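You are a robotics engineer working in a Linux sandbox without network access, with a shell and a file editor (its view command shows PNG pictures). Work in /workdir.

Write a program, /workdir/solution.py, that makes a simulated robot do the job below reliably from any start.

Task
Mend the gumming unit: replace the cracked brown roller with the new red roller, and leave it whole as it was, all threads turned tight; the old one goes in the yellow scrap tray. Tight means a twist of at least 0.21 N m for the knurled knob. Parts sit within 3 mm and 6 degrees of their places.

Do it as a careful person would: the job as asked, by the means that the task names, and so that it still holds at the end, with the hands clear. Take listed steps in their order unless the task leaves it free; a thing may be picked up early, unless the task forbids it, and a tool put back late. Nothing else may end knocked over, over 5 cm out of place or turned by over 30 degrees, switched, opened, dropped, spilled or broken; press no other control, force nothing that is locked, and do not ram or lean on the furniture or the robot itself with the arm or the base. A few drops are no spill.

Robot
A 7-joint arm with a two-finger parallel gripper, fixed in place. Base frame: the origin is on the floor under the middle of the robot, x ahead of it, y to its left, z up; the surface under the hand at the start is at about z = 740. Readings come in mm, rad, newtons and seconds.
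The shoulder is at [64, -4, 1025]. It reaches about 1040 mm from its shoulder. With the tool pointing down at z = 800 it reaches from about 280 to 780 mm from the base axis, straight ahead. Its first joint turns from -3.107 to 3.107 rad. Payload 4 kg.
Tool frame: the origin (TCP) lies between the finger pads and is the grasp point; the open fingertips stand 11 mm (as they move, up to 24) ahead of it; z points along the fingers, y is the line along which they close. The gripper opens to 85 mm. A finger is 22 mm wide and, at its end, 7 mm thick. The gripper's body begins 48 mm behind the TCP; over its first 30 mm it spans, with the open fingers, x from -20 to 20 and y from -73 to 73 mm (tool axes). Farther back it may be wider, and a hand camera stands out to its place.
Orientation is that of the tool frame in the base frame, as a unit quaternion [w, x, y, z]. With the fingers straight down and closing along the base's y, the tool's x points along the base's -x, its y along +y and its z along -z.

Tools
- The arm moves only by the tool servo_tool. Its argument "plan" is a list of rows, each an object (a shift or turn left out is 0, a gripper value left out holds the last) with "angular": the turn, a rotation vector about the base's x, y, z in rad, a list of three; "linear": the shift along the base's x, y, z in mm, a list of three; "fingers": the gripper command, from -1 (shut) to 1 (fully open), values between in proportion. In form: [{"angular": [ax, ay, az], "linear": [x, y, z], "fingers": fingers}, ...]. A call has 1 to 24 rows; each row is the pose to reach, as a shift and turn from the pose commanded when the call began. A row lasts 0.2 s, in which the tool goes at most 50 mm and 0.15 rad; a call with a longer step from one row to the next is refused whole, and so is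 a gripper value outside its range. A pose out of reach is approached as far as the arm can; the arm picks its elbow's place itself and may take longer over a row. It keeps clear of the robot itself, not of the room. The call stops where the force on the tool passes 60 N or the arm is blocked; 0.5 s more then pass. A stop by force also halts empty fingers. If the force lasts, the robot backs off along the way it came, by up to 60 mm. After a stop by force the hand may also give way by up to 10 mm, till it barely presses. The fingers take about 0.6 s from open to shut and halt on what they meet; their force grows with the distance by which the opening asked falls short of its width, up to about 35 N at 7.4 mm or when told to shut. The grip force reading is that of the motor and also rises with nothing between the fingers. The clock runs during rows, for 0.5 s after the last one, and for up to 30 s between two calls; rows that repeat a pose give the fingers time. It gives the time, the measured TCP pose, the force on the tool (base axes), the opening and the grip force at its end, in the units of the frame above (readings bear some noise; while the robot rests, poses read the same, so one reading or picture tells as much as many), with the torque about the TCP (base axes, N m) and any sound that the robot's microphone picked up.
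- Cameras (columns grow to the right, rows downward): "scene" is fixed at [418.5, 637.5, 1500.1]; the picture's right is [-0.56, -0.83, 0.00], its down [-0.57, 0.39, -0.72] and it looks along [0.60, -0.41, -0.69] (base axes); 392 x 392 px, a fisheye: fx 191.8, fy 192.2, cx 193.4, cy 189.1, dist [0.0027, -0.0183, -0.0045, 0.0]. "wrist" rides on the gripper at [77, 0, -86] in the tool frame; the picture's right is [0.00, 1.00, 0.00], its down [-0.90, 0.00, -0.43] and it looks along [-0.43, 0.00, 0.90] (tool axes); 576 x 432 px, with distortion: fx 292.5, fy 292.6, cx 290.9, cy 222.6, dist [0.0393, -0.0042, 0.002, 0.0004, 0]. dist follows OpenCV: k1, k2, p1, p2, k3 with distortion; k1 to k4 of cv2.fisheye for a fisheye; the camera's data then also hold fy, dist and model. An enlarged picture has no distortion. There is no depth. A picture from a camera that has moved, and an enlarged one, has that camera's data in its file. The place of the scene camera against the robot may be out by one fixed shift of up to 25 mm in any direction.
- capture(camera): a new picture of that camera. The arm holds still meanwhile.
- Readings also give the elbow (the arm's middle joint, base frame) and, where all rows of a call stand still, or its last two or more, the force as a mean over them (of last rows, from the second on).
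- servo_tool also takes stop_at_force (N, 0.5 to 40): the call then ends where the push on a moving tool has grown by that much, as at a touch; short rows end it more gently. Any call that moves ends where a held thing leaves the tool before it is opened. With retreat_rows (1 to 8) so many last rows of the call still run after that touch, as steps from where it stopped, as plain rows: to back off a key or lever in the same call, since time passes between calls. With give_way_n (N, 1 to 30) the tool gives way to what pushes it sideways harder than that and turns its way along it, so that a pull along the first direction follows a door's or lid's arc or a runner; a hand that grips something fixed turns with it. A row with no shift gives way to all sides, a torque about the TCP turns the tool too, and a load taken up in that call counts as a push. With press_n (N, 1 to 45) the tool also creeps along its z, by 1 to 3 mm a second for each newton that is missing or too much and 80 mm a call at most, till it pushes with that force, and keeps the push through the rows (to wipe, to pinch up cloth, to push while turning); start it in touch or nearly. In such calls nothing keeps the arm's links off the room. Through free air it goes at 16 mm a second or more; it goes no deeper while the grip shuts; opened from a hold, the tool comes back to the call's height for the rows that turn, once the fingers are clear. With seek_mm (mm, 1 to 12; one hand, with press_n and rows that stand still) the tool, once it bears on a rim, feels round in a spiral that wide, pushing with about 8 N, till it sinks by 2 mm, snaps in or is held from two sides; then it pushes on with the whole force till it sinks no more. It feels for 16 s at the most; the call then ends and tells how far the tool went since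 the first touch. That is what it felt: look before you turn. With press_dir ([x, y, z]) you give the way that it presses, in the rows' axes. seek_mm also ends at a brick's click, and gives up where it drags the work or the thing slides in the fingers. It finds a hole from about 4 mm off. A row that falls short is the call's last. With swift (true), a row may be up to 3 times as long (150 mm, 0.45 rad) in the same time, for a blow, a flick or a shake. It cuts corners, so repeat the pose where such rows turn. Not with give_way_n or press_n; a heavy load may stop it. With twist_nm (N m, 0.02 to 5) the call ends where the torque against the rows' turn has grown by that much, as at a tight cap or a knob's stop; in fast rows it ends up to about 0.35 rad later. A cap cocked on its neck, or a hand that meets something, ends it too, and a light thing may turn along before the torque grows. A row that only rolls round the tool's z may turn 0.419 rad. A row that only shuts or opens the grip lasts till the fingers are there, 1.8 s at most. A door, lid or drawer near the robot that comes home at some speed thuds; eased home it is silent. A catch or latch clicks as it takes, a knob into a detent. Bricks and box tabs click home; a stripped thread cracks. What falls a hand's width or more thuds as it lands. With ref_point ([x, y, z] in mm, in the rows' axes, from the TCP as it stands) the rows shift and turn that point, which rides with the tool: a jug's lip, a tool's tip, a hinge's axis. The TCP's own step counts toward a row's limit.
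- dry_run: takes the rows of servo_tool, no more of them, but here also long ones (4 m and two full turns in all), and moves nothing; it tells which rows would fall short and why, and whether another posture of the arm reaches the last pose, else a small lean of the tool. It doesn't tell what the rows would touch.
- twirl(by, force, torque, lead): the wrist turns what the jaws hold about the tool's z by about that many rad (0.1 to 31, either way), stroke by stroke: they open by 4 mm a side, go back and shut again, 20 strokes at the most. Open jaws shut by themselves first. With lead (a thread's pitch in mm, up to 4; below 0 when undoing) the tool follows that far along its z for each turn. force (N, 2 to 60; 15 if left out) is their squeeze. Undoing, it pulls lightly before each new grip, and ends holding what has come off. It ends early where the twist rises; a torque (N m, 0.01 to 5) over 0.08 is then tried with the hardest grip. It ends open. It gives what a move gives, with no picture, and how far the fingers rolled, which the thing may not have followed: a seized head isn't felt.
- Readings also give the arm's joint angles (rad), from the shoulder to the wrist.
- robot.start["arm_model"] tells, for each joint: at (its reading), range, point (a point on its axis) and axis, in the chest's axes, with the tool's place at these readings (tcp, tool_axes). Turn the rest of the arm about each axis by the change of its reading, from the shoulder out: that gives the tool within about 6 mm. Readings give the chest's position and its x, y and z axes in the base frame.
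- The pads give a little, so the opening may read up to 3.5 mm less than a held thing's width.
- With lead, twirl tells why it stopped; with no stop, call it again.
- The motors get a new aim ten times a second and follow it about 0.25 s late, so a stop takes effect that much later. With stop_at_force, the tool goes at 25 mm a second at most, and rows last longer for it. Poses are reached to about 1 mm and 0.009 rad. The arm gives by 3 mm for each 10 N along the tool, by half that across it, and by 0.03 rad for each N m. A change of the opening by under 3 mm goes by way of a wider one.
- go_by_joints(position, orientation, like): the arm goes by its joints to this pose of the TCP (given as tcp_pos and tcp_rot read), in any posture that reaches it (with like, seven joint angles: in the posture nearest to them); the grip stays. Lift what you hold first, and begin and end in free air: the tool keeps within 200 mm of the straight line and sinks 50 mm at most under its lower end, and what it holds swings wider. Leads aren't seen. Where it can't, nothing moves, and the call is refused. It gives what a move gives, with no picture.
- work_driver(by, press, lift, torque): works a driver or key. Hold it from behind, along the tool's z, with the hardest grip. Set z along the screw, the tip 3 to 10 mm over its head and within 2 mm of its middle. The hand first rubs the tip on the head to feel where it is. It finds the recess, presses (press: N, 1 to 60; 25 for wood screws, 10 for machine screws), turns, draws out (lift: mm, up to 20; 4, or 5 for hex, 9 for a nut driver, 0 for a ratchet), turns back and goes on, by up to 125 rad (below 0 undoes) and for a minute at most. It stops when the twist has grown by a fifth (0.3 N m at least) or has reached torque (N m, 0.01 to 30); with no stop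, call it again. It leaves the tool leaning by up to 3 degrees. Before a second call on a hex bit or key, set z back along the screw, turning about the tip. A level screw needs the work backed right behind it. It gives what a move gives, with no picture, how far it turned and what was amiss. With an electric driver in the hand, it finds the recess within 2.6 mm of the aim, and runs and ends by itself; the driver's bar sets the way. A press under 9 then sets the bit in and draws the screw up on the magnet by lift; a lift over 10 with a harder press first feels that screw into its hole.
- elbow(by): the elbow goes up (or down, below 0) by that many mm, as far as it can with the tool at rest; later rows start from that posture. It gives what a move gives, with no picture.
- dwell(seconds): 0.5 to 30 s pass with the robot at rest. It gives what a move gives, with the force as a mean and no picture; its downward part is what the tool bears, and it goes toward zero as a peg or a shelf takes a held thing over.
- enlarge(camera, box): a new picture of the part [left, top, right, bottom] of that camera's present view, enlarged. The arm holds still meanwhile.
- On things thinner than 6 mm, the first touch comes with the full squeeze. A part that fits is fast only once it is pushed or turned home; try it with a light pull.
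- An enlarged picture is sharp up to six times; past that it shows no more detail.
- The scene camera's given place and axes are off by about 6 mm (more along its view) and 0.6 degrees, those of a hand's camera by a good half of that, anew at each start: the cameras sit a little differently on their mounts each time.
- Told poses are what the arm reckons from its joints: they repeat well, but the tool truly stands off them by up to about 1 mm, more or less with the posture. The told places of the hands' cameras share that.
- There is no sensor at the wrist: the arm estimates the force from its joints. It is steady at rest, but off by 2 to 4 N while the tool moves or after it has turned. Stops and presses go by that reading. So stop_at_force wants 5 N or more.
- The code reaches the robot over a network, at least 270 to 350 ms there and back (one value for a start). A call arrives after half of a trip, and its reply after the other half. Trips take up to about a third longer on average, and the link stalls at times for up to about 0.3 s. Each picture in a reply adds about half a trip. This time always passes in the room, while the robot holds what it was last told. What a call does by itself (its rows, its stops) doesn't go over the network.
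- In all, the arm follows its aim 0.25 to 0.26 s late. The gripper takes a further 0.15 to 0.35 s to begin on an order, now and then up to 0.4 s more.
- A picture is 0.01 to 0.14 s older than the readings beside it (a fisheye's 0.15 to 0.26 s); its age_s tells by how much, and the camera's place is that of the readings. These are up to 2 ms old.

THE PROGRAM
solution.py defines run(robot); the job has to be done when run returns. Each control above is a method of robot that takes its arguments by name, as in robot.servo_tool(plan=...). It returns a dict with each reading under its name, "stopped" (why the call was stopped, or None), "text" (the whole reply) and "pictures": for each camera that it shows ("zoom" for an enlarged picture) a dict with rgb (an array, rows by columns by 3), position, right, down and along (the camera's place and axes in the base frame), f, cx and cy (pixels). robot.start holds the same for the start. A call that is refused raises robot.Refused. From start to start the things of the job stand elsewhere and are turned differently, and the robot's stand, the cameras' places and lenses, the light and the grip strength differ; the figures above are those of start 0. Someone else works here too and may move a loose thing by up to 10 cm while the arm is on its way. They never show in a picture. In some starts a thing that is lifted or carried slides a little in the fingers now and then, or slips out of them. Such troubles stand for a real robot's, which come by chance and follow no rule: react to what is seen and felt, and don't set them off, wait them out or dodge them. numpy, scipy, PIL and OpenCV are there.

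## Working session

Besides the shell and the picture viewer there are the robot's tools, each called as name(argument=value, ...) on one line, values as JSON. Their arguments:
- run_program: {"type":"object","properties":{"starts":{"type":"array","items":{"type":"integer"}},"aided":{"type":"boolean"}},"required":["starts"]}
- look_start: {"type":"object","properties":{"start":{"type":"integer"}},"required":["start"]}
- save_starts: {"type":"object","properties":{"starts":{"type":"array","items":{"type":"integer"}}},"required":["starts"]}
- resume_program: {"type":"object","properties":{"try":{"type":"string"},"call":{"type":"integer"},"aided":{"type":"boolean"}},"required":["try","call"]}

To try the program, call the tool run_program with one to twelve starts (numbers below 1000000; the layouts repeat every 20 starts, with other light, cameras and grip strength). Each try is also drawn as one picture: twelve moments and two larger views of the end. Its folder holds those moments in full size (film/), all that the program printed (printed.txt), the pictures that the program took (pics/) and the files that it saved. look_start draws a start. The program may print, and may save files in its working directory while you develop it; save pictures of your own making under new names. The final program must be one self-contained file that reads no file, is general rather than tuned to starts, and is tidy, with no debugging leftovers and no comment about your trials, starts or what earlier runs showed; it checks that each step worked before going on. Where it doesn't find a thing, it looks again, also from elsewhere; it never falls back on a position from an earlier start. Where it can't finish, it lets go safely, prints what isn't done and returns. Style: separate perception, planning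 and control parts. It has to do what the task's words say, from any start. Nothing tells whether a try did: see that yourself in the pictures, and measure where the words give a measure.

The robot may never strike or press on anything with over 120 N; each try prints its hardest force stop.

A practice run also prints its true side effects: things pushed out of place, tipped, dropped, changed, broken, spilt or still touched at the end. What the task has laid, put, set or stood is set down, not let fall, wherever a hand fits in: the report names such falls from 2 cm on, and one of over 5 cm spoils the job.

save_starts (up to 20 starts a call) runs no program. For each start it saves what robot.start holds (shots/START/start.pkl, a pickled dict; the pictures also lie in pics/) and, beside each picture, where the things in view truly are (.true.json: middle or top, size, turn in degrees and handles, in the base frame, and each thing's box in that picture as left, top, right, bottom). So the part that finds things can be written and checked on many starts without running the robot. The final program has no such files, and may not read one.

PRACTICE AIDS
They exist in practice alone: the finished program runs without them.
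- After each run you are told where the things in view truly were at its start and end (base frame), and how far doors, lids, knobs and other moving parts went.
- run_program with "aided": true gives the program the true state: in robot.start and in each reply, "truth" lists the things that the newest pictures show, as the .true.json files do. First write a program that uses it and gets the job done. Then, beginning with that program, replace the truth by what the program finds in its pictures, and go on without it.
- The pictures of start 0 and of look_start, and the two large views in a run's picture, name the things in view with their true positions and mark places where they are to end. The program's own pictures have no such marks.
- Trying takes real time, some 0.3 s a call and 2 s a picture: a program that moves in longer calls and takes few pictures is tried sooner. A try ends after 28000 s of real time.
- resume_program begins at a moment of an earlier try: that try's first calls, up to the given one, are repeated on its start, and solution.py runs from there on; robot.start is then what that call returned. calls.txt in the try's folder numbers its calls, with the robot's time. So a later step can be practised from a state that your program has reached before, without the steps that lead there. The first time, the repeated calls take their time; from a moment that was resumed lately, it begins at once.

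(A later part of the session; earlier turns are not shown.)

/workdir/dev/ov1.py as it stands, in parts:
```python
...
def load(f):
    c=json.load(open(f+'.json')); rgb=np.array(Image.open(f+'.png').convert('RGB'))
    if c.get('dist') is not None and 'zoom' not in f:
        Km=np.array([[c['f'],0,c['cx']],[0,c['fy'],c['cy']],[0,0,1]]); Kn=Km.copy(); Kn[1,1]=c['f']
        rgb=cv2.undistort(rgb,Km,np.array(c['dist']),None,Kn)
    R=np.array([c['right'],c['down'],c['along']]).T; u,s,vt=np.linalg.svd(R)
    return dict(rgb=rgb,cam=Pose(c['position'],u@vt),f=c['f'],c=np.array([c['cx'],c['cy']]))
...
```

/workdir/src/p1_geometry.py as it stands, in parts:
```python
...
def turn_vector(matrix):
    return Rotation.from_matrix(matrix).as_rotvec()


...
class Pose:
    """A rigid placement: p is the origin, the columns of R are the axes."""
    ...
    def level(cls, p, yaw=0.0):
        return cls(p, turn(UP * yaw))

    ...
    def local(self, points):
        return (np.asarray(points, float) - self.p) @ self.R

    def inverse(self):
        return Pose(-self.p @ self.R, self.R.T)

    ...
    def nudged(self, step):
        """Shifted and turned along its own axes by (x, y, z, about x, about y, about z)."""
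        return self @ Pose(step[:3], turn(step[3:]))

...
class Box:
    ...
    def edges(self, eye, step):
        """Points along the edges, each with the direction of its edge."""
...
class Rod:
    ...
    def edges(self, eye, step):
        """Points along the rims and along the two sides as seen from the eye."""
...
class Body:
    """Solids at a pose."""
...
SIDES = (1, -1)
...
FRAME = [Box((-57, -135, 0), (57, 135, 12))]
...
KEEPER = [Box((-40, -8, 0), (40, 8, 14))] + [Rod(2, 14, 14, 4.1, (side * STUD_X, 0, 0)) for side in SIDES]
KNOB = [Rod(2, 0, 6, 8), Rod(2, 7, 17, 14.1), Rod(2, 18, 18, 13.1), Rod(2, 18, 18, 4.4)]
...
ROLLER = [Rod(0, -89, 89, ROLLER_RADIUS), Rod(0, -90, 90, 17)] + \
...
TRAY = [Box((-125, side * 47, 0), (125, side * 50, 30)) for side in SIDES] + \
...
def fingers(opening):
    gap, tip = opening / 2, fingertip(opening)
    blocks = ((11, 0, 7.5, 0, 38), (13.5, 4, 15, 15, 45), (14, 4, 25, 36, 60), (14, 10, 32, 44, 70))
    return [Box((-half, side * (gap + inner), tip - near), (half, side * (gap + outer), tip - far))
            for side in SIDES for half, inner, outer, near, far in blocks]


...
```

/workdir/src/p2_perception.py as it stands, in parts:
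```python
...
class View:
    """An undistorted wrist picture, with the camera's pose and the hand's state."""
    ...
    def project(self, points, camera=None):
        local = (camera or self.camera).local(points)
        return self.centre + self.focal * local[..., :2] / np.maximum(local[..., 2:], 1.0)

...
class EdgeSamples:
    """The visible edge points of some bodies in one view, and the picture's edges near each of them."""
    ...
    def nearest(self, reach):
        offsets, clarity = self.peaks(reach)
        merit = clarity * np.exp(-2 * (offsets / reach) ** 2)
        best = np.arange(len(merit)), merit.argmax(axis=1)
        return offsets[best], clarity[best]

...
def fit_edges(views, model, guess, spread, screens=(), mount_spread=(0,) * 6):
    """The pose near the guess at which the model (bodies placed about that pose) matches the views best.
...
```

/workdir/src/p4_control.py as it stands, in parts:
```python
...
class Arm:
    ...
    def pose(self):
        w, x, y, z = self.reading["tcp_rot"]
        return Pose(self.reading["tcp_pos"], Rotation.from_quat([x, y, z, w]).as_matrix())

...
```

run_program(starts=[10,11,12,13,14,15,16,17,18,19], aided=true)

```text
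start 10: the program ran to its end; ended at 43 s after 21 calls; force stops 0; side effects: none; picture: runs/017_start10/film.png
truly, at the start (base frame, mm): red roller middle [640.0, -198.0, 758.0], turned -3.0 degrees; blue roller middle [630.0, -40.0, 814.0], turned -90.0 degrees; bearing keeper middle [630.0, 65.0, 833.0], turned -90.0 degrees; bearing keeper middle [630.0, -145.0, 833.0], turned -90.0 degrees; knurled knob middle [603.0, 65.0, 849.0], turned -90.0 degrees; knurled knob middle [603.0, -145.0, 849.0], turned -90.0 degrees; cracked brown roller middle [630.0, -40.0, 778.0], turned -90.0 degrees; scrap top [638.0, 163.0, 744.0], turned -90.0 degrees; yellow scrap tray middle [638.0, 163.0, 755.0], turned -90.0 degrees
truly, at the end (base frame, mm): red roller middle [640.0, -198.0, 758.0], turned -3.0 degrees; blue roller middle [630.0, -40.0, 814.0], turned -90.0 degrees; bearing keeper middle [630.0, 65.0, 833.0], turned -90.0 degrees; bearing keeper middle [630.0, -145.0, 833.0], turned -90.0 degrees; knurled knob middle [603.0, 65.0, 849.0], turned -90.0 degrees; knurled knob middle [603.0, -145.0, 849.0], turned -90.0 degrees; cracked brown roller middle [630.0, -40.0, 778.0], turned -90.0 degrees; scrap top [638.0, 163.0, 744.0], turned -90.0 degrees; yellow scrap tray middle [638.0, 163.0, 755.0], turned -90.0 degrees; roller frame middle [630.0, -40.0, 796.0], turned -90.0 degrees

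start 11: the program ran to its end; ended at 41 s after 21 calls; force stops 0; side effects: none; picture: runs/017_start11/film.png
truly, at the start (base frame, mm): red roller middle [582.0, -449.0, 767.0], turned -5.0 degrees; blue roller middle [630.0, -140.0, 814.0], turned -90.0 degrees; bearing keeper middle [630.0, -35.0, 833.0], turned -90.0 degrees; bearing keeper middle [630.0, -245.0, 833.0], turned -90.0 degrees; knurled knob middle [603.0, -35.0, 849.0], turned -90.0 degrees; knurled knob middle [603.0, -245.0, 849.0], turned -90.0 degrees; cracked brown roller middle [630.0, -140.0, 778.0], turned -90.0 degrees; scrap top [690.0, 200.0, 744.0], turned -90.0 degrees; roller cradle middle [585.0, -419.0, 755.0], turned -5.0 degrees; roller frame middle [630.0, -140.0, 796.0], turned -90.0 degrees; punch die middle [580.0, -590.0, 750.0], turned 90.0 degrees
truly, at the end (base frame, mm): red roller middle [582.0, -449.0, 767.0], turned -5.0 degrees; blue roller middle [630.0, -140.0, 814.0], turned -90.0 degrees; bearing keeper middle [630.0, -35.0, 833.0], turned -90.0 degrees; bearing keeper middle [630.0, -245.0, 833.0], turned -90.0 degrees; knurled knob middle [603.0, -35.0, 849.0], turned -90.0 degrees; knurled knob middle [603.0, -245.0, 849.0], turned -90.0 degrees; cracked brown roller middle [630.0, -140.0, 778.0], turned -90.0 degrees; scrap top [690.0, 200.0, 744.0], turned -90.0 degrees; yellow scrap tray middle [690.0, 200.0, 755.0], turned -90.0 degrees; roller frame middle [630.0, -140.0, 796.0], turned -90.0 degrees

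start 12: the program ran to its end; ended at 42 s after 21 calls; force stops 0; side effects: none; picture: runs/017_start12/film.png
truly, at the start (base frame, mm): red roller middle [575.0, -381.0, 764.0], turned -18.0 degrees; blue roller middle [530.0, -140.0, 814.0], turned -90.0 degrees; bearing keeper middle [530.0, -35.0, 833.0], turned -90.0 degrees; bearing keeper middle [530.0, -245.0, 833.0], turned -90.0 degrees; knurled knob middle [503.0, -35.0, 849.0], turned -90.0 degrees; knurled knob middle [503.0, -245.0, 849.0], turned -90.0 degrees; cracked brown roller middle [530.0, -140.0, 778.0], turned -90.0 degrees; scrap top [590.0, 200.0, 744.0], turned -90.0 degrees; yellow scrap tray middle [590.0, 200.0, 755.0], turned -90.0 degrees; roller frame middle [530.0, -140.0, 796.0], turned -90.0 degrees
truly, at the end (base frame, mm): red roller middle [575.0, -381.0, 764.0], turned -18.0 degrees; blue roller middle [530.0, -140.0, 814.0], turned -90.0 degrees; bearing keeper middle [530.0, -35.0, 833.0], turned -90.0 degrees; bearing keeper middle [530.0, -245.0, 833.0], turned -90.0 degrees; knurled knob middle [503.0, -35.0, 849.0], turned -90.0 degrees; knurled knob middle [503.0, -245.0, 849.0], turned -90.0 degrees; cracked brown roller middle [530.0, -140.0, 778.0], turned -90.0 degrees; scrap top [590.0, 200.0, 744.0], turned -90.0 degrees; yellow scrap tray middle [590.0, 200.0, 755.0], turned -90.0 degrees; roller frame middle [530.0, -140.0, 796.0], turned -90.0 degrees

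start 13: the program crashed; ended at 3 s after 3 calls; force stops 0; side effects: none; picture: runs/017_start13/film.png
truly, at the start (base frame, mm): red roller middle [731.0, 158.0, 767.0], turned 39.0 degrees; blue roller middle [544.0, 417.0, 814.0], turned -45.0 degrees; bearing keeper middle [470.0, 491.0, 833.0], turned -45.0 degrees; bearing keeper middle [619.0, 343.0, 833.0], turned -45.0 degrees; knurled knob middle [451.0, 472.0, 849.0], turned -45.0 degrees; cracked brown roller middle [544.0, 417.0, 778.0], turned -45.0 degrees; scrap top [346.0, 700.0, 744.0], turned -45.0 degrees; bench scale middle [-283.0, 368.0, 909.0], turned 48.0 degrees
truly, at the end (base frame, mm): red roller middle [731.0, 158.0, 767.0], turned 39.0 degrees; blue roller middle [544.0, 417.0, 814.0], turned -45.0 degrees; bearing keeper middle [470.0, 491.0, 833.0], turned -45.0 degrees; bearing keeper middle [619.0, 343.0, 833.0], turned -45.0 degrees; knurled knob middle [451.0, 472.0, 849.0], turned -45.0 degrees; knurled knob middle [600.0, 324.0, 849.0], turned -45.0 degrees; cracked brown roller middle [544.0, 417.0, 778.0], turned -45.0 degrees; scrap top [346.0, 700.0, 744.0], turned -45.0 degrees
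Traceback (most recent call last):
  File "solution.py", line 604, in run
    arm.unwind(Pose(SHOULDER+[470*np.cos(az),470*np.sin(az),135],stance(az,0.4))); shot('survey0')
    ~~~~~~~~~~^^^^^^^^^^^^^^^^^^^^^^^^^^^^^^^^^^^^^^^^^^^^^^^^^^^^^^^^^^^^^^^^^^^
  File "solution.py", line 558, in unwind
    self.reading = self.robot.go_by_joints(position=[float(v) for v in goal.p],
                   ~~~~~~~~~~~~~~~~~~~~~~~^^^^^^^^^^^^^^^^^^^^^^^^^^^^^^^^^^^^^
Refused: it found no way there; nothing moved

start 14: the program ran to its end; ended at 42 s after 21 calls; force stops 0; side effects: none; picture: runs/017_start14/film.png
truly, at the start (base frame, mm): red roller middle [604.0, -345.0, 767.0], turned 12.0 degrees; blue roller middle [580.0, -40.0, 814.0], turned -90.0 degrees; bearing keeper middle [580.0, 65.0, 833.0], turned -90.0 degrees; bearing keeper middle [580.0, -145.0, 833.0], turned -90.0 degrees; knurled knob middle [553.0, 65.0, 849.0], turned -90.0 degrees; knurled knob middle [553.0, -145.0, 849.0], turned -90.0 degrees; cracked brown roller middle [580.0, -40.0, 778.0], turned -90.0 degrees; scrap top [640.0, 300.0, 744.0], turned -90.0 degrees; roller frame middle [580.0, -40.0, 796.0], turned -90.0 degrees; yellow scrap tray middle [640.0, 300.0, 755.0], turned -90.0 degrees; roller leaflet middle [795.0, 8.0, 873.0], turned -89.0 degrees
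truly, at the end (base frame, mm): red roller middle [604.0, -345.0, 767.0], turned 12.0 degrees; blue roller middle [580.0, -40.0, 814.0], turned -90.0 degrees; bearing keeper middle [580.0, 65.0, 833.0], turned -90.0 degrees; bearing keeper middle [580.0, -145.0, 833.0], turned -90.0 degrees; knurled knob middle [553.0, 65.0, 849.0], turned -90.0 degrees; knurled knob middle [553.0, -145.0, 849.0], turned -90.0 degrees; cracked brown roller middle [580.0, -40.0, 778.0], turned -90.0 degrees; scrap top [640.0, 300.0, 744.0], turned -90.0 degrees; yellow scrap tray middle [640.0, 300.0, 755.0], turned -90.0 degrees; roller frame middle [580.0, -40.0, 796.0], turned -90.0 degrees

start 15: the program ran to its end; ended at 40 s after 21 calls; force stops 0; side effects: none; picture: runs/017_start15/film.png
truly, at the start (base frame, mm): red roller middle [564.0, -411.0, 764.0], turned -99.0 degrees; blue roller middle [530.0, -140.0, 814.0], turned -90.0 degrees; bearing keeper middle [530.0, -35.0, 833.0], turned -90.0 degrees; bearing keeper middle [530.0, -245.0, 833.0], turned -90.0 degrees; knurled knob middle [503.0, -35.0, 849.0], turned -90.0 degrees; knurled knob middle [503.0, -245.0, 849.0], turned -90.0 degrees; cracked brown roller middle [530.0, -140.0, 778.0], turned -90.0 degrees; scrap top [590.0, 200.0, 744.0], turned -90.0 degrees; roller frame middle [530.0, -140.0, 796.0], turned -90.0 degrees
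truly, at the end (base frame, mm): red roller middle [564.0, -411.0, 764.0], turned -99.0 degrees; blue roller middle [530.0, -140.0, 814.0], turned -90.0 degrees; bearing keeper middle [530.0, -35.0, 833.0], turned -90.0 degrees; bearing keeper middle [530.0, -245.0, 833.0], turned -90.0 degrees; knurled knob middle [503.0, -35.0, 849.0], turned -90.0 degrees; knurled knob middle [503.0, -245.0, 849.0], turned -90.0 degrees; cracked brown roller middle [530.0, -140.0, 778.0], turned -90.0 degrees; scrap top [590.0, 200.0, 744.0], turned -90.0 degrees; yellow scrap tray middle [590.0, 200.0, 755.0], turned -90.0 degrees; roller frame middle [530.0, -140.0, 796.0], turned -90.0 degrees

start 16: the program ran to its end; ended at 40 s after 21 calls; force stops 0; side effects: none; picture: runs/017_start16/film.png
truly, at the start (base frame, mm): red roller middle [524.0, -414.0, 764.0], turned 120.0 degrees; blue roller middle [580.0, -140.0, 814.0], turned -90.0 degrees; bearing keeper middle [580.0, -35.0, 833.0], turned -90.0 degrees; bearing keeper middle [580.0, -245.0, 833.0], turned -90.0 degrees; knurled knob middle [553.0, -35.0, 849.0], turned -90.0 degrees; knurled knob middle [553.0, -245.0, 849.0], turned -90.0 degrees; cracked brown roller middle [580.0, -140.0, 778.0], turned -90.0 degrees; scrap top [640.0, 200.0, 744.0], turned -90.0 degrees; roller cradle middle [514.0, -438.0, 755.0], turned -24.0 degrees; roller frame middle [580.0, -140.0, 796.0], turned -90.0 degrees
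truly, at the end (base frame, mm): red roller middle [524.0, -414.0, 764.0], turned 120.0 degrees; blue roller middle [580.0, -140.0, 814.0], turned -90.0 degrees; bearing keeper middle [580.0, -35.0, 833.0], turned -90.0 degrees; bearing keeper middle [580.0, -245.0, 833.0], turned -90.0 degrees; knurled knob middle [553.0, -35.0, 849.0], turned -90.0 degrees; knurled knob middle [553.0, -245.0, 849.0], turned -90.0 degrees; cracked brown roller middle [580.0, -140.0, 778.0], turned -90.0 degrees; scrap top [640.0, 200.0, 744.0], turned -90.0 degrees; yellow scrap tray middle [640.0, 200.0, 755.0], turned -90.0 degrees; roller frame middle [580.0, -140.0, 796.0], turned -90.0 degrees

start 17: the program ran to its end; ended at 40 s after 21 calls; force stops 0; side effects: none; picture: runs/017_start17/film.png
truly, at the start (base frame, mm): red roller middle [489.0, -60.0, 758.0], turned -63.0 degrees; blue roller middle [630.0, -40.0, 814.0], turned -90.0 degrees; bearing keeper middle [630.0, 65.0, 833.0], turned -90.0 degrees; bearing keeper middle [630.0, -145.0, 833.0], turned -90.0 degrees; knurled knob middle [603.0, 65.0, 849.0], turned -90.0 degrees; knurled knob middle [603.0, -145.0, 849.0], turned -90.0 degrees; cracked brown roller middle [630.0, -40.0, 778.0], turned -90.0 degrees; scrap top [690.0, 300.0, 744.0], turned -90.0 degrees; roller frame middle [630.0, -40.0, 796.0], turned -90.0 degrees
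truly, at the end (base frame, mm): red roller middle [489.0, -60.0, 758.0], turned -63.0 degrees; blue roller middle [630.0, -40.0, 814.0], turned -90.0 degrees; bearing keeper middle [630.0, 65.0, 833.0], turned -90.0 degrees; bearing keeper middle [630.0, -145.0, 833.0], turned -90.0 degrees; knurled knob middle [603.0, 65.0, 849.0], turned -90.0 degrees; knurled knob middle [603.0, -145.0, 849.0], turned -90.0 degrees; cracked brown roller middle [630.0, -40.0, 778.0], turned -90.0 degrees; scrap top [690.0, 300.0, 744.0], turned -90.0 degrees; yellow scrap tray middle [690.0, 300.0, 755.0], turned -90.0 degrees; roller frame middle [630.0, -40.0, 796.0], turned -90.0 degrees

start 18: the program ran to its end; ended at 41 s after 21 calls; force stops 0; side effects: none; picture: runs/017_start18/film.png
truly, at the start (base frame, mm): red roller middle [513.0, -436.0, 764.0], turned -146.0 degrees; blue roller middle [630.0, -140.0, 814.0], turned -90.0 degrees; bearing keeper middle [630.0, -35.0, 833.0], turned -90.0 degrees; bearing keeper middle [630.0, -245.0, 833.0], turned -90.0 degrees; knurled knob middle [603.0, -245.0, 849.0], turned -90.0 degrees; cracked brown roller middle [630.0, -140.0, 778.0], turned -90.0 degrees; scrap top [690.0, 200.0, 744.0], turned -90.0 degrees
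truly, at the end (base frame, mm): red roller middle [513.0, -436.0, 764.0], turned -146.0 degrees; blue roller middle [630.0, -140.0, 814.0], turned -90.0 degrees; bearing keeper middle [630.0, -35.0, 833.0], turned -90.0 degrees; bearing keeper middle [630.0, -245.0, 833.0], turned -90.0 degrees; knurled knob middle [603.0, -35.0, 849.0], turned -90.0 degrees; knurled knob middle [603.0, -245.0, 849.0], turned -90.0 degrees; cracked brown roller middle [630.0, -140.0, 778.0], turned -90.0 degrees; scrap top [690.0, 200.0, 744.0], turned -90.0 degrees; yellow scrap tray middle [690.0, 200.0, 755.0], turned -90.0 degrees; roller frame middle [630.0, -140.0, 796.0], turned -90.0 degrees

start 19: the program ran to its end; ended at 40 s after 21 calls; force stops 0; side effects: none; picture: runs/017_start19/film.png
truly, at the start (base frame, mm): red roller middle [443.0, -341.0, 764.0], turned -141.0 degrees; blue roller middle [580.0, -40.0, 814.0], turned -90.0 degrees; bearing keeper middle [580.0, 65.0, 833.0], turned -90.0 degrees; bearing keeper middle [580.0, -145.0, 833.0], turned -90.0 degrees; knurled knob middle [553.0, 65.0, 849.0], turned -90.0 degrees; knurled knob middle [553.0, -145.0, 849.0], turned -90.0 degrees; cracked brown roller middle [580.0, -40.0, 778.0], turned -90.0 degrees; scrap top [640.0, 300.0, 744.0], turned -90.0 degrees; roller frame middle [580.0, -40.0, 796.0], turned -90.0 degrees
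truly, at the end (base frame, mm): red roller middle [443.0, -341.0, 764.0], turned -141.0 degrees; blue roller middle [580.0, -40.0, 814.0], turned -90.0 degrees; bearing keeper middle [580.0, 65.0, 833.0], turned -90.0 degrees; bearing keeper middle [580.0, -145.0, 833.0], turned -90.0 degrees; knurled knob middle [553.0, 65.0, 849.0], turned -90.0 degrees; knurled knob middle [553.0, -145.0, 849.0], turned -90.0 degrees; cracked brown roller middle [580.0, -40.0, 778.0], turned -90.0 degrees; scrap top [640.0, 300.0, 744.0], turned -90.0 degrees; yellow scrap tray middle [640.0, 300.0, 755.0], turned -90.0 degrees; roller frame middle [580.0, -40.0, 796.0], turned -90.0 degrees
```

```bash
cd /workdir; cat runs/017_start10/log.txt; echo; python3 - <<'E'
import pickle,numpy as np
for s in range(80):
    d=pickle.load(open(f'shots/{s}/start.pkl','rb'))
    if s<20 or s%20 in (13,2,5): print(s,np.round(d['tcp_pos']),np.round(d['tcp_rot'],2),np.round(d['joint angles'],2), d['chest position'])
d=pickle.load(open(f'shots/13/start.pkl','rb'))
print(d['arm_model'])
E
```

```text
start True 0.0 [0.744, 0.456, -0.024, 1.194, 0.01, 1.492, 2.375] [-0.1 -0.2 -3.7] [ 0.0037  0.0016 -0.0005]
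survey0 True 9.8 [0.712, 0.086, -0.047, 1.48, -0.002, 1.178, 0.003] [ 0.4 -0.3 -3.8] [ 0.0002 -0.0022 -0.0008]
survey1 True 12.9 [0.162, 0.22, 0.353, 1.314, -0.126, 1.328, 0.18] [ 0.3 -0.4 -3.2] [-0.0037 -0.0034 -0.0007]
calA True 15.9 [0.099, 0.607, 0.318, 1.21, -0.178, 1.349, 0.204] [-0.3 -0.6 -3.8] [-0.0011  0.0009 -0.0004]
calB True 20.3 [-0.412, 0.778, -0.141, 0.852, -0.19, 1.606, 1.881] [ 0.6 -0.1 -2.6] [ 0.0005 -0.002  -0.0014]
calC True 24.9 [-0.166, 0.497, 0.251, 1.799, -0.408, 0.609, 0.679] [ 0.4 -0.8 -3.4] [-0.0023 -0.0015 -0.0013]
calD True 29.0 [0.3, 0.73, 0.787, 0.99, -0.485, 1.592, -1.232] [-0.2 -0.7 -4.2] [-0.0003  0.0002  0.0042]
calE True 32.8 [0.353, 0.649, 0.398, 1.422, -0.265, 1.119, 0.091] [ 0.  -0.8 -4. ] [-0.0009  0.0011 -0.0031]
survey2 True 37.6 [-0.284, 0.284, 0.578, 1.48, -0.401, 1.241, 0.929] [ 0.6 -0.6 -4.2] [ 0.0005 -0.0041 -0.0019]
survey3 True 42.1 [0.565, 0.155, 0.045, 1.607, 0.157, 1.124, -0.572] [ 0.5 -0.5 -3.6] [-0.0005  0.0003 -0.0001]['stopped', 'text', '1.03 times; it has an f, cx and cy of its own', 'truth', 'pictures']
0 [ 322.  282. 1142.] [ 0. -0.  1.  0.] [ 0.82  0.17  0.    1.36 -0.    1.61  2.33] [0.2, 0.1, 1024.8]
1 [ 332.  178. 1125.] [ 0. -0.  1.  0.] [ 0.38  0.03 -0.2   1.58  0.    1.53  2.56] [-0.0, 0.0, 1024.7]
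2 [ 125.  355. 1111.] [0. 0. 1. 0.] [ 1.38  0.11 -0.01  1.53  0.    1.5   1.75] [-0.0, 0.1, 1024.8]
3 [ 421.  185. 1091.] [0. 0. 1. 0.] [ 0.    0.28 -0.63  1.44  0.17  1.47  2.5 ] [0.1, -0.0, 1024.9]
4 [ 460.    3. 1117.] [ 0. -0.  1. -0.] [ 0.94  0.58  1.68  1.43 -0.58  1.75 -2.5 ] [0.2, 0.3, 1024.9]
5 [ 252. -279. 1110.] [0. 0. 1. 0.] [-0.93  0.06  0.05  1.59 -0.    1.49 -2.16] [-0.0, 0.0, 1024.9]
6 [ 449.   99. 1114.] [0. 0. 1. 0.] [-0.51  0.4  -1.16  1.38  0.37  1.59  2.53] [-0.1, -0.1, 1024.6]
7 [ 457.  -47. 1066.] [ 0.  0.  1. -0.] [ 0.84  0.59  1.62  1.57 -0.58  1.59 -2.37] [-0.1, 0.1, 1024.7]
8 [ 372.   58. 1138.] [ 0.  0.  1. -0.] [-1.01  0.43 -1.76  1.53  0.43  1.68  2.43] [0.0, -0.0, 1024.7]
9 [ 409. -209. 1134.] [0. 0. 1. 0.] [-0.19  0.23  0.48  1.33 -0.1   1.6  -2.49] [-0.1, 0.1, 1024.9]
10 [ 421.  344. 1068.] [-0.  0.  1.  0.] [ 0.74  0.46 -0.02  1.19  0.01  1.49  2.38] [-0.0, 0.1, 1024.8]
11 [ 418. -348. 1084.] [ 0. -0.  1. -0.] [-0.58  0.46  0.34  1.16 -0.14  1.54 -2.25] [-0.1, -0.1, 1025.0]
12 [ 448.  104. 1118.] [ 0. -0.  1.  0.] [-0.5   0.4  -1.16  1.36  0.37  1.61  2.52] [0.1, 0.1, 1024.8]
13 [ 115.  417. 1067.] [0. 0. 1. 0.] [ 1.4   0.27 -0.06  1.47  0.02  1.4   1.69] [0.1, 0.0, 1024.7]
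14 [ 522.  151. 1089.] [0. 0. 1. 0.] [-0.12  0.53 -0.8   1.16  0.37  1.59  2.54] [0.0, 0.0, 1024.7]
15 [ 452. -112. 1089.] [-0.  0.  1. -0.] [ 0.1   0.24  0.5   1.47 -0.11  1.46 -2.74] [0.1, -0.2, 1024.7]
16 [ 369. -275. 1130.] [ 0.  0.  1. -0.] [-0.48  0.24  0.35  1.33 -0.08  1.59 -2.33] [-0.1, 0.2, 1024.9]
17 [ 421.  -23. 1072.] [0. 0. 1. 0.] [ 2.01 -0.66  1.36  1.67  0.64  1.62  2.47] [0.1, -0.2, 1024.9]
18 [ 218. -306. 1120.] [-0. -0.  1.  0.] [-1.08  0.07  0.02  1.54 -0.    1.52 -2.04] [0.0, 0.0, 1024.7]
19 [ 454.   71. 1125.] [0. 0. 1. 0.] [ 2.38 -0.52  1.62  1.4   0.52  1.69  2.46] [-0.1, -0.1, 1024.7]
22 [ 437.  116. 1050.] [0. 0. 1. 0.] [-0.3   0.3  -0.8   1.58  0.22  1.35  2.62] [-0.2, -0.1, 1024.7]
25 [ -27. -375. 1102.] [0. 0. 1. 0.] [-1.8   0.17 -0.    1.49  0.    1.48 -1.34] [0.1, -0.1, 1024.8]
33 [ 422.  183. 1045.] [0. 0. 1. 0.] [-0.07  0.32 -0.74  1.56  0.22  1.34  2.45] [0.1, 0.1, 1024.9]
42 [ 207.  315. 1108.] [0. 0. 1. 0.] [ 1.12  0.08 -0.01  1.57  0.    1.48  2.01] [0.0, 0.1, 1024.8]
45 [ 301. -348. 1043.] [0. 0. 1. 0.] [-0.97  0.28  0.    1.53  0.    1.33 -2.17] [0.0, 0.2, 1024.8]
53 [ 349.  299. 1059.] [0. 0. 1. 0.] [ 0.72  0.26 -0.1   1.51  0.03  1.37  2.32] [0.2, -0.1, 1024.8]
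62 [ 332.  318. 1063.] [0. 0. 1. 0.] [ 0.87  0.26  0.02  1.5  -0.    1.38  2.29] [-0.1, -0.1, 1024.8]
65 [  80. -368. 1082.] [0. 0. 1. 0.] [-1.52  0.14  0.    1.59  0.    1.41 -1.62] [-0.2, -0.1, 1024.8]
73 [ 368.  276. 1134.] [0. 0. 1. 0.] [ 0.7   0.24 -0.03  1.3   0.    1.6   2.41] [-0.0, -0.0, 1024.7]
{'at': [1.39522, 0.2693, -0.05655, 1.47341, 0.01606, 1.39975, 1.68861], 'range': [[-3.05433, 3.05433], [-2.19911, 2.19911], [-3.05433, 3.05433], [0.03491, 2.53073], [-3.05433, 3.05433], [-2.04204, 2.04204], [-3.05433, 3.05433]], 'point': [[60.0, 0.0, -128.4], [65.3, -0.9, 0.0], [81.3, 53.0, 202.8], [84.8, 108.9, 405.7], [102.7, 313.6, 370.3], [114.9, 417.3, 352.2], [114.8, 417.2, 184.7]], 'axis': [[0.0, 0.0, 1.0], [-0.9846, 0.1746, 0.0], [-0.0465, -0.2619, -0.964], [-0.9926, 0.1207, 0.015], [-0.1164, -0.9785, 0.1705], [-0.993, 0.118, -0.0008], [-0.0007, 0.0004, 1.0]], 'slides': [False, False, False, False, False, False, False], 'tcp': [114.9, 417.2, 42.7], 'tool_axes': [[-1.0, 0.0005, -0.0007], [0.0005, 1.0, -0.0004], [0.0007, -0.0004, -1.0]]}
```

```bash
cd /workdir; cat > dev/lib.py <<'E'
import pickle,json,glob,time,sys,os
import numpy as np,cv2
from PIL import Image
for f in sorted(glob.glob('/workdir/src/p[1-4]*.py')): exec(compile(open(f).read(),f,'exec'))
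np.set_printoptions(precision=2,suppress=True,linewidth=170)
def load(s):
    fs=glob.glob(f'/workdir/runs/01[67]_start{s}/views.pkl')
    if not fs: return None
    return {t[0]:View(t[1],Pose(t[2],t[3]),t[4],Pose()) for t in pickle.load(open(fs[0],'rb'))}
def truth(s):
    T={}
    for c in ('scene','wrist'):
        for t in json.load(open(f'/workdir/shots/{s}/pics/000_{c}.true.json'))['things']: T[t['name']]=t
    return T
def unit_truth(s):
    b=truth(s)['blue roller']; return Pose.level([b['centre'][0],b['centre'][1],740],np.radians(b['yaw']+90))
def assembled():
    m=[Body(FRAME,Pose())]
    for z in (38,74): m.append(Body(ROLLER,Pose.level((0,0,z),np.pi/2)))
    for s in SIDES: m+= [Body(KEEPER,Pose((0,s*105,86))),Body(KNOB,Pose((-27,s*105,100)))]
    return m
def overlay(view,bodies,screens=(),k=2,col=(255,0,255),im=None,raw=False):
    if im is None: im=cv2.resize(view.rgb,None,fx=k,fy=k,interpolation=cv2.INTER_CUBIC)
    if raw: px=view.project(np.vstack([b.edges(view.camera.p,1.5)[0] for b in bodies]))
    else: px=EdgeSamples(view,bodies,screens,limit=5000).pixels
    for p in px:
        q=(p+0.5)*k-0.5
        if abs(q).max()<5000: cv2.circle(im,(int(round(q[0]*4)),int(round(q[1]*4))),3,col,-1,cv2.LINE_AA,2)
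    return im
def save(ims,name,w=2):
    ims=list(ims); H=max(i.shape[0] for i in ims); W=max(i.shape[1] for i in ims)
    ims=[np.pad(i,((0,H-i.shape[0]),(0,W-i.shape[1]),(0,0))) for i in ims]
    while len(ims)%w: ims.append(np.zeros_like(ims[0]))
    Image.fromarray(np.vstack([np.hstack(ims[i:i+w]) for i in range(0,len(ims),w)])).save(name)
def placed(model,pose): return [Body(b.solids,pose@b.pose) for b in model]
E
cat > dev/t3.py <<'E'
from lib import *
for s in range(20):
    V=load(s)
    if not V: continue
    U=unit_truth(s); t=time.time()
    views=[V[k] for k in ('calA','calB','calC','calD','calE')]
    f=fit_edges(views,assembled(),U.nudged([2,-2,0,0,0,0.01]),(6,6,2,0,0,0.03),mount_spread=(4,4,6,.012,.012,.012))
    d=U.inverse()@f.pose
    print(s,'sup %.2f'%f.support,'unit',d.p,'%.4f'%d.yaw,'mount',f.mount_shift.p,(turn_vector(f.mount_shift.R)*1000),'t %.1f'%(time.time()-t))
E
cd dev; python3 t3.py
```

```text
0 sup 0.77 unit [ 0.04  1.02 -0.07] 0.0021 mount [0.87 2.5  6.74] [-2.7   2.34  3.32] t 2.1
1 sup 0.75 unit [-0.37  1.5  -0.8 ] 0.0014 mount [ 2.98  2.03 -1.48] [1.43 4.02 2.23] t 1.8
2 sup 0.77 unit [-0.32  0.87 -1.61] 0.0015 mount [ 0.71 -3.46  0.97] [-5.77  4.14  1.7 ] t 1.9
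3 sup 0.77 unit [-0.47 -0.04  0.61] -0.0002 mount [-1.21  1.   -2.32] [-5.24  2.36  1.8 ] t 1.9
4 sup 0.74 unit [ 0.1  -0.12 -1.35] 0.0018 mount [-1.57 -1.57  7.49] [-5.31  1.13 -2.32] t 1.8
5 sup 0.75 unit [ 0.34  0.85 -0.32] 0.0004 mount [-0.89 -0.88  1.27] [-4.2   0.63 -0.84] t 1.9
6 sup 0.77 unit [ 0.42 -0.04  0.69] -0.0010 mount [ 1.83 -1.45  1.68] [-2.59 -0.61 -2.09] t 1.9
7 sup 0.70 unit [-2.27 -0.61 -2.74] -0.0021 mount [ 0.93 -0.14  5.19] [1.71 2.65 8.11] t 1.9
8 sup 0.75 unit [-0.15 -0.1  -0.74] 0.0003 mount [-0.23 -0.93  0.69] [-11.31   2.27  -3.37] t 2.2
9 sup 0.77 unit [-0.07  0.45 -0.08] -0.0008 mount [ 2.87  1.93 -4.63] [-5.41  8.2   2.82] t 1.8
10 sup 0.75 unit [-0.26  0.54 -1.63] 0.0018 mount [  1.71  -1.65 -12.15] [-7.1   7.29 -1.21] t 1.9
11 sup 0.77 unit [-0.43 -0.34  0.49] -0.0013 mount [ 0.07  1.7  -0.64] [-3.39 -0.17  2.97] t 1.9
12 sup 0.77 unit [-0.35  0.63  0.02] 0.0009 mount [ 0.31 -0.99  1.03] [-3.19  3.9   3.1 ] t 1.8
14 sup 0.77 unit [-0.39  0.27 -1.27] 0.0005 mount [ 1.62 -1.54  1.6 ] [ 1.02 -1.52  0.39] t 1.8
15 sup 0.77 unit [-0.47  1.09 -0.86] 0.0047 mount [-0.6  -1.47 -0.66] [ 0.83  0.42 -6.91] t 1.8
16 sup 0.74 unit [-0.26  0.79 -1.94] 0.0007 mount [-2.09  2.07  2.38] [-2.81 -0.33  2.55] t 1.8
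17 sup 0.75 unit [-0.47  0.6  -2.1 ] 0.0009 mount [ 1.79 -0.42  4.91] [-2.75  6.29 -2.63] t 1.7
18 sup 0.72 unit [-0.85  1.13  0.08] -0.0006 mount [1.97 2.23 0.62] [-2.9  -1.08 -1.5 ] t 1.8
19 sup 0.75 unit [-0.42  0.48 -1.07] 0.0009 mount [-1.45 -4.22  2.7 ] [-0.88 -8.38  2.15] t 1.9
```

```bash
cd /workdir/dev; cat > t4.py <<'E'
from lib import *
s=int(sys.argv[1]); V=load(s); U=unit_truth(s)
views=[V[k] for k in ('calA','calB','calC','calD','calE')]
f=fit_edges(views,assembled(),U,(6,6,2,0,0,0.03),mount_spread=(4,4,6,.012,.012,.012))
for v in V.values(): v.camera=v.told@f.mount_shift
ims=[overlay(v,placed(assembled(),f.pose)) for v in (V['calA'],V['calC'],V['calE'])]
v=V['survey1']; T=truth(s); t=T['scrap']
im=overlay(v,placed(assembled(),f.pose)+[Body(TRAY,Pose.level([*t['top'][:2],740],np.radians(t['yaw']+90)))])
ims.append(overlay(v,[Body(fingers(v.opening),v.tool)],im=im,raw=True,col=(0,255,255)))
save(ims,'/workdir/pics/m.png')
E
python3 t4.py 0
```

```text
(no output)
```

View /workdir/pics/m.png

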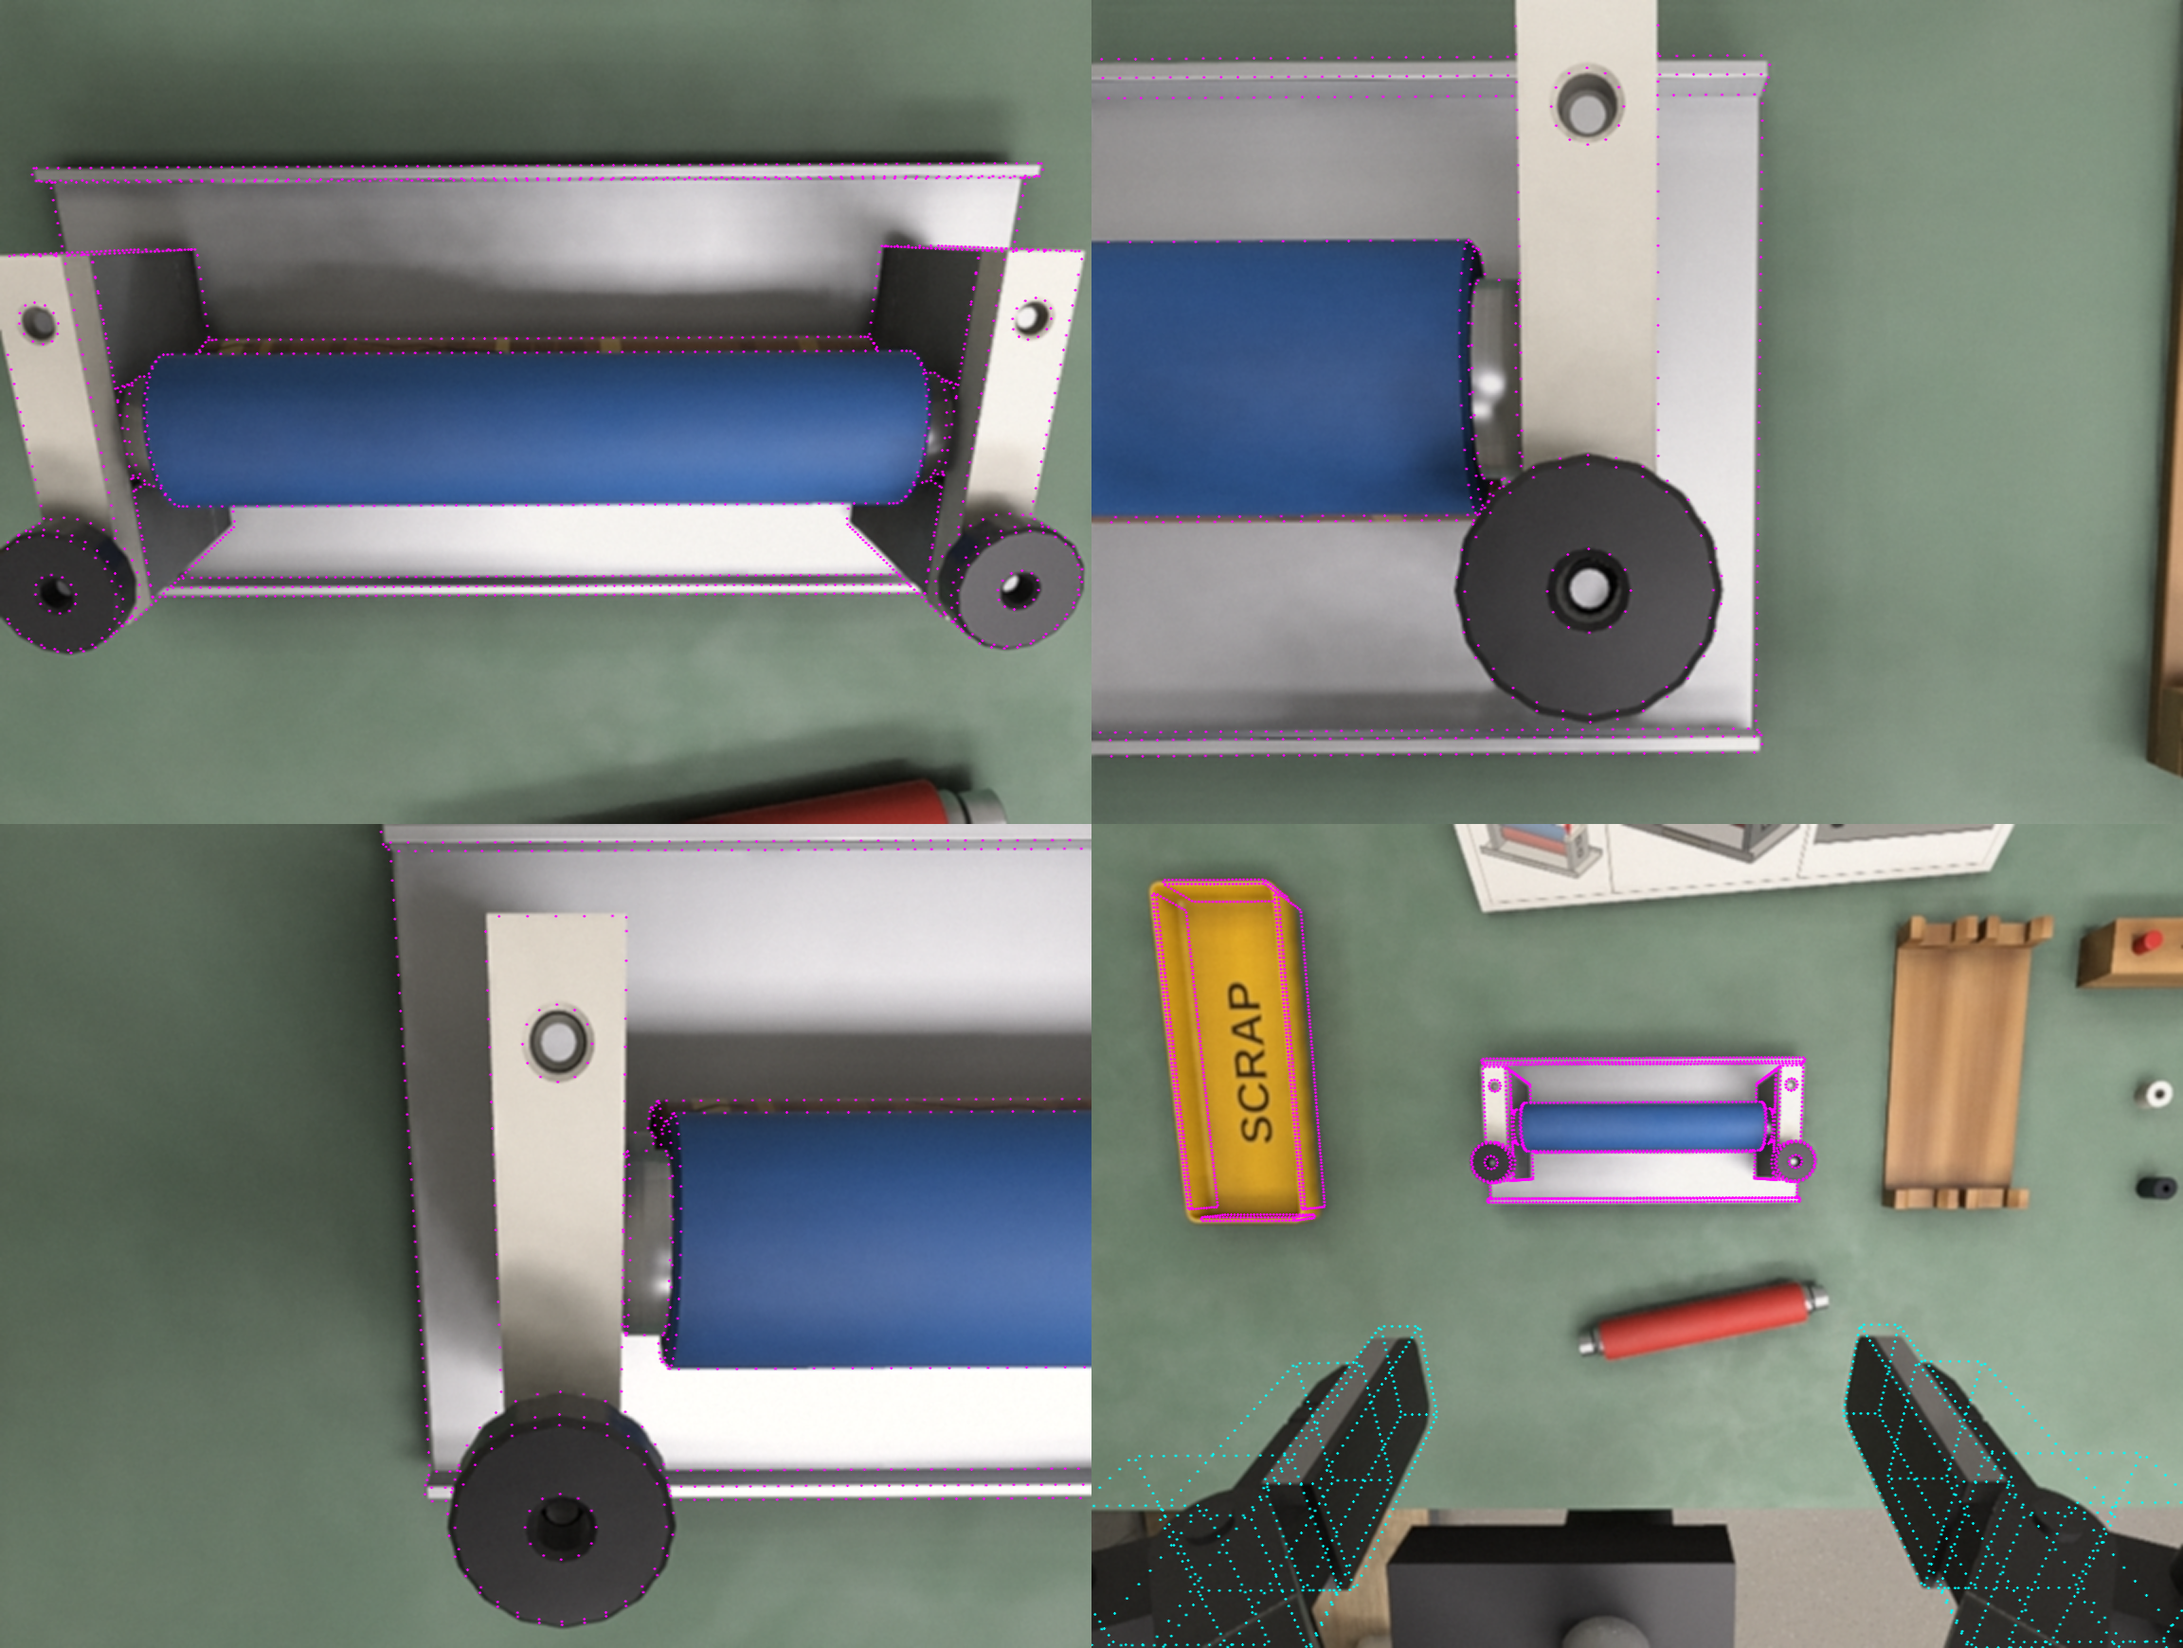

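```bash
cd /workdir/dev; cat > t5.py <<'E'
from lib import *
from scipy.optimize import least_squares
for s in range(20):
    V=load(s)
    if not V: continue
    U=unit_truth(s)
    views=[V[k] for k in ('calA','calB','calC','calD','calE')]
    f=fit_edges(views,assembled(),U,(6,6,2,0,0,0.03),mount_spread=(4,4,6,.012,.012,.012))
    data=[]; per=[]
    for v in views:
        v.camera=v.told@f.mount_shift
        g=fit_edges([v],assembled(),f.pose,(2,2,2,.01,.01,.01))
        per.append(g.pose)
        e=EdgeSamples(v,placed(assembled(),g.pose),[]); o,c=e.nearest(2); k=c>0.5
        data.append((v,g.pose,g.pose.local(e.points[k]),e.pixels[k]+o[k,None]*e.normals[k],e.normals[k]))
    def res(x):
        r=[]
        for i,(v,P,pts,px,n) in enumerate(data):
            l=v.camera.local(P.nudged(x[1+6*i:7+6*i]*[1,1,1,.01,.01,.01])(pts))
            r.append(((v.centre+v.focal*(1+x[0]/100)*l[:,:2]/l[:,2:]-px)*n).sum(1))
        return np.concatenate(r)
    r=least_squares(res,np.zeros(31),loss='cauchy',f_scale=0.4)
    def res2(x):
        r=[]
        for i,(v,P,pts,px,n) in enumerate(data):
            l=v.camera.nudged(x[5:11]*[1,1,1,.01,.01,.01]).local(f.pose.nudged([*x[1:4],0,0,x[4]*.01])(pts))
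            r.append(((v.centre+v.focal*(1+x[0]/100)*l[:,:2]/l[:,2:]-px)*n).sum(1))
        return np.concatenate(r)
    r2=least_squares(res2,np.zeros(11),loss='cauchy',f_scale=0.6)
    print(s,'f%% perview %.2f shared %.2f'%(r.x[0],r2.x[0]),'z %.2f -> %.2f'%(f.pose.p[2]-740,f.pose.p[2]-740+r2.x[3]),'mz %.1f -> %.1f'%(f.mount_shift.p[2],f.mount_shift.p[2]+r2.x[7]),'med res %.2f %.2f'%(np.median(abs(r.fun)),np.median(abs(r2.fun))), 'perview dz',np.array([(p((0,0,80))-f.pose((0,0,80)))[2] for p in per]))
E
python3 t5.py
```

```text
0 f% perview -2.15 shared -0.36 z 0.12 -> 0.20 mz 6.6 -> 7.3 med res 0.31 0.52 perview dz [ 1.06  0.57 -0.69 -1.09 -0.09]
1 f% perview -2.29 shared -0.55 z -0.98 -> -0.76 mz -1.6 -> -0.1 med res 0.33 0.55 perview dz [ 1.47  0.76 -0.21  0.52  0.09]
2 f% perview -2.06 shared -0.31 z -1.81 -> -1.47 mz 0.9 -> 1.6 med res 0.34 0.56 perview dz [ 1.26  0.83 -0.38  0.54 -0.15]
3 f% perview -1.46 shared 0.01 z 0.46 -> 0.83 mz -2.2 -> -2.6 med res 0.30 0.45 perview dz [ 0.91 -0.07 -0.68 -0.17 -0.09]
4 f% perview -1.82 shared -0.25 z -1.03 -> -1.57 mz 7.3 -> 8.5 med res 0.32 0.53 perview dz [ 1.65  0.78 -0.23 -0.17  0.47]
5 f% perview -2.09 shared -0.38 z -0.30 -> -0.55 mz 1.2 -> 2.6 med res 0.35 0.55 perview dz [ 1.35  0.65 -0.07  0.6  -0.  ]
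6 f% perview -1.86 shared -0.37 z -0.82 -> -0.13 mz 2.7 -> 3.0 med res 0.34 0.50 perview dz [ 1.25  0.71 -0.12 -0.17  0.05]
7 f% perview -1.98 shared -0.09 z -2.59 -> -2.50 mz 5.1 -> 5.3 med res 0.31 0.57 perview dz [ 1.58 -0.3  -0.97  0.23  1.04]
8 f% perview -1.86 shared -0.43 z -1.09 -> -1.38 mz 0.9 -> 2.3 med res 0.33 0.48 perview dz [ 1.63  0.33 -0.92 -0.37  0.51]
9 f% perview -2.36 shared -0.41 z 0.75 -> 0.05 mz -4.6 -> -3.7 med res 0.31 0.52 perview dz [ 0.66 -0.04 -0.9  -0.14 -0.79]
10 f% perview -1.54 shared 0.10 z 0.27 -> -1.19 mz -13.3 -> -12.7 med res 0.35 0.57 perview dz [ 0.22 -0.31 -1.5  -0.84 -1.09]
11 f% perview -2.15 shared -0.58 z 0.49 -> 0.38 mz -0.6 -> 0.9 med res 0.34 0.50 perview dz [ 1.15  0.07 -0.68  0.1  -0.3 ]
12 f% perview -1.91 shared -0.09 z -0.02 -> 0.26 mz 1.0 -> 1.2 med res 0.35 0.56 perview dz [ 1.16  0.41 -0.5   0.43 -0.07]
14 f% perview -2.08 shared -0.25 z -1.27 -> -0.92 mz 1.6 -> 2.2 med res 0.34 0.50 perview dz [ 1.47  0.59 -0.46  0.45  0.18]
15 f% perview -1.86 shared -0.45 z -1.31 -> -1.70 mz -0.5 -> 1.1 med res 0.34 0.54 perview dz [ 1.11  0.45 -0.46 -0.25 -0.51]
16 f% perview -2.17 shared 0.18 z -1.90 -> -1.67 mz 2.4 -> 2.5 med res 0.36 0.60 perview dz [ 1.82  0.88  0.22  1.23 -0.13]
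17 f% perview -2.08 shared -0.19 z -1.97 -> -2.50 mz 4.7 -> 5.9 med res 0.34 0.53 perview dz [ 1.73  0.44 -0.18  0.7   0.43]
18 f% perview -2.22 shared -0.19 z 0.12 -> -0.31 mz 0.4 -> 1.7 med res 0.34 0.60 perview dz [ 1.24  0.58 -0.69  0.37 -0.31]
19 f% perview -1.95 shared 0.05 z -0.57 -> -0.07 mz 2.4 -> 2.3 med res 0.36 0.55 perview dz [ 1.75  0.83 -1.    0.52  0.19]
```

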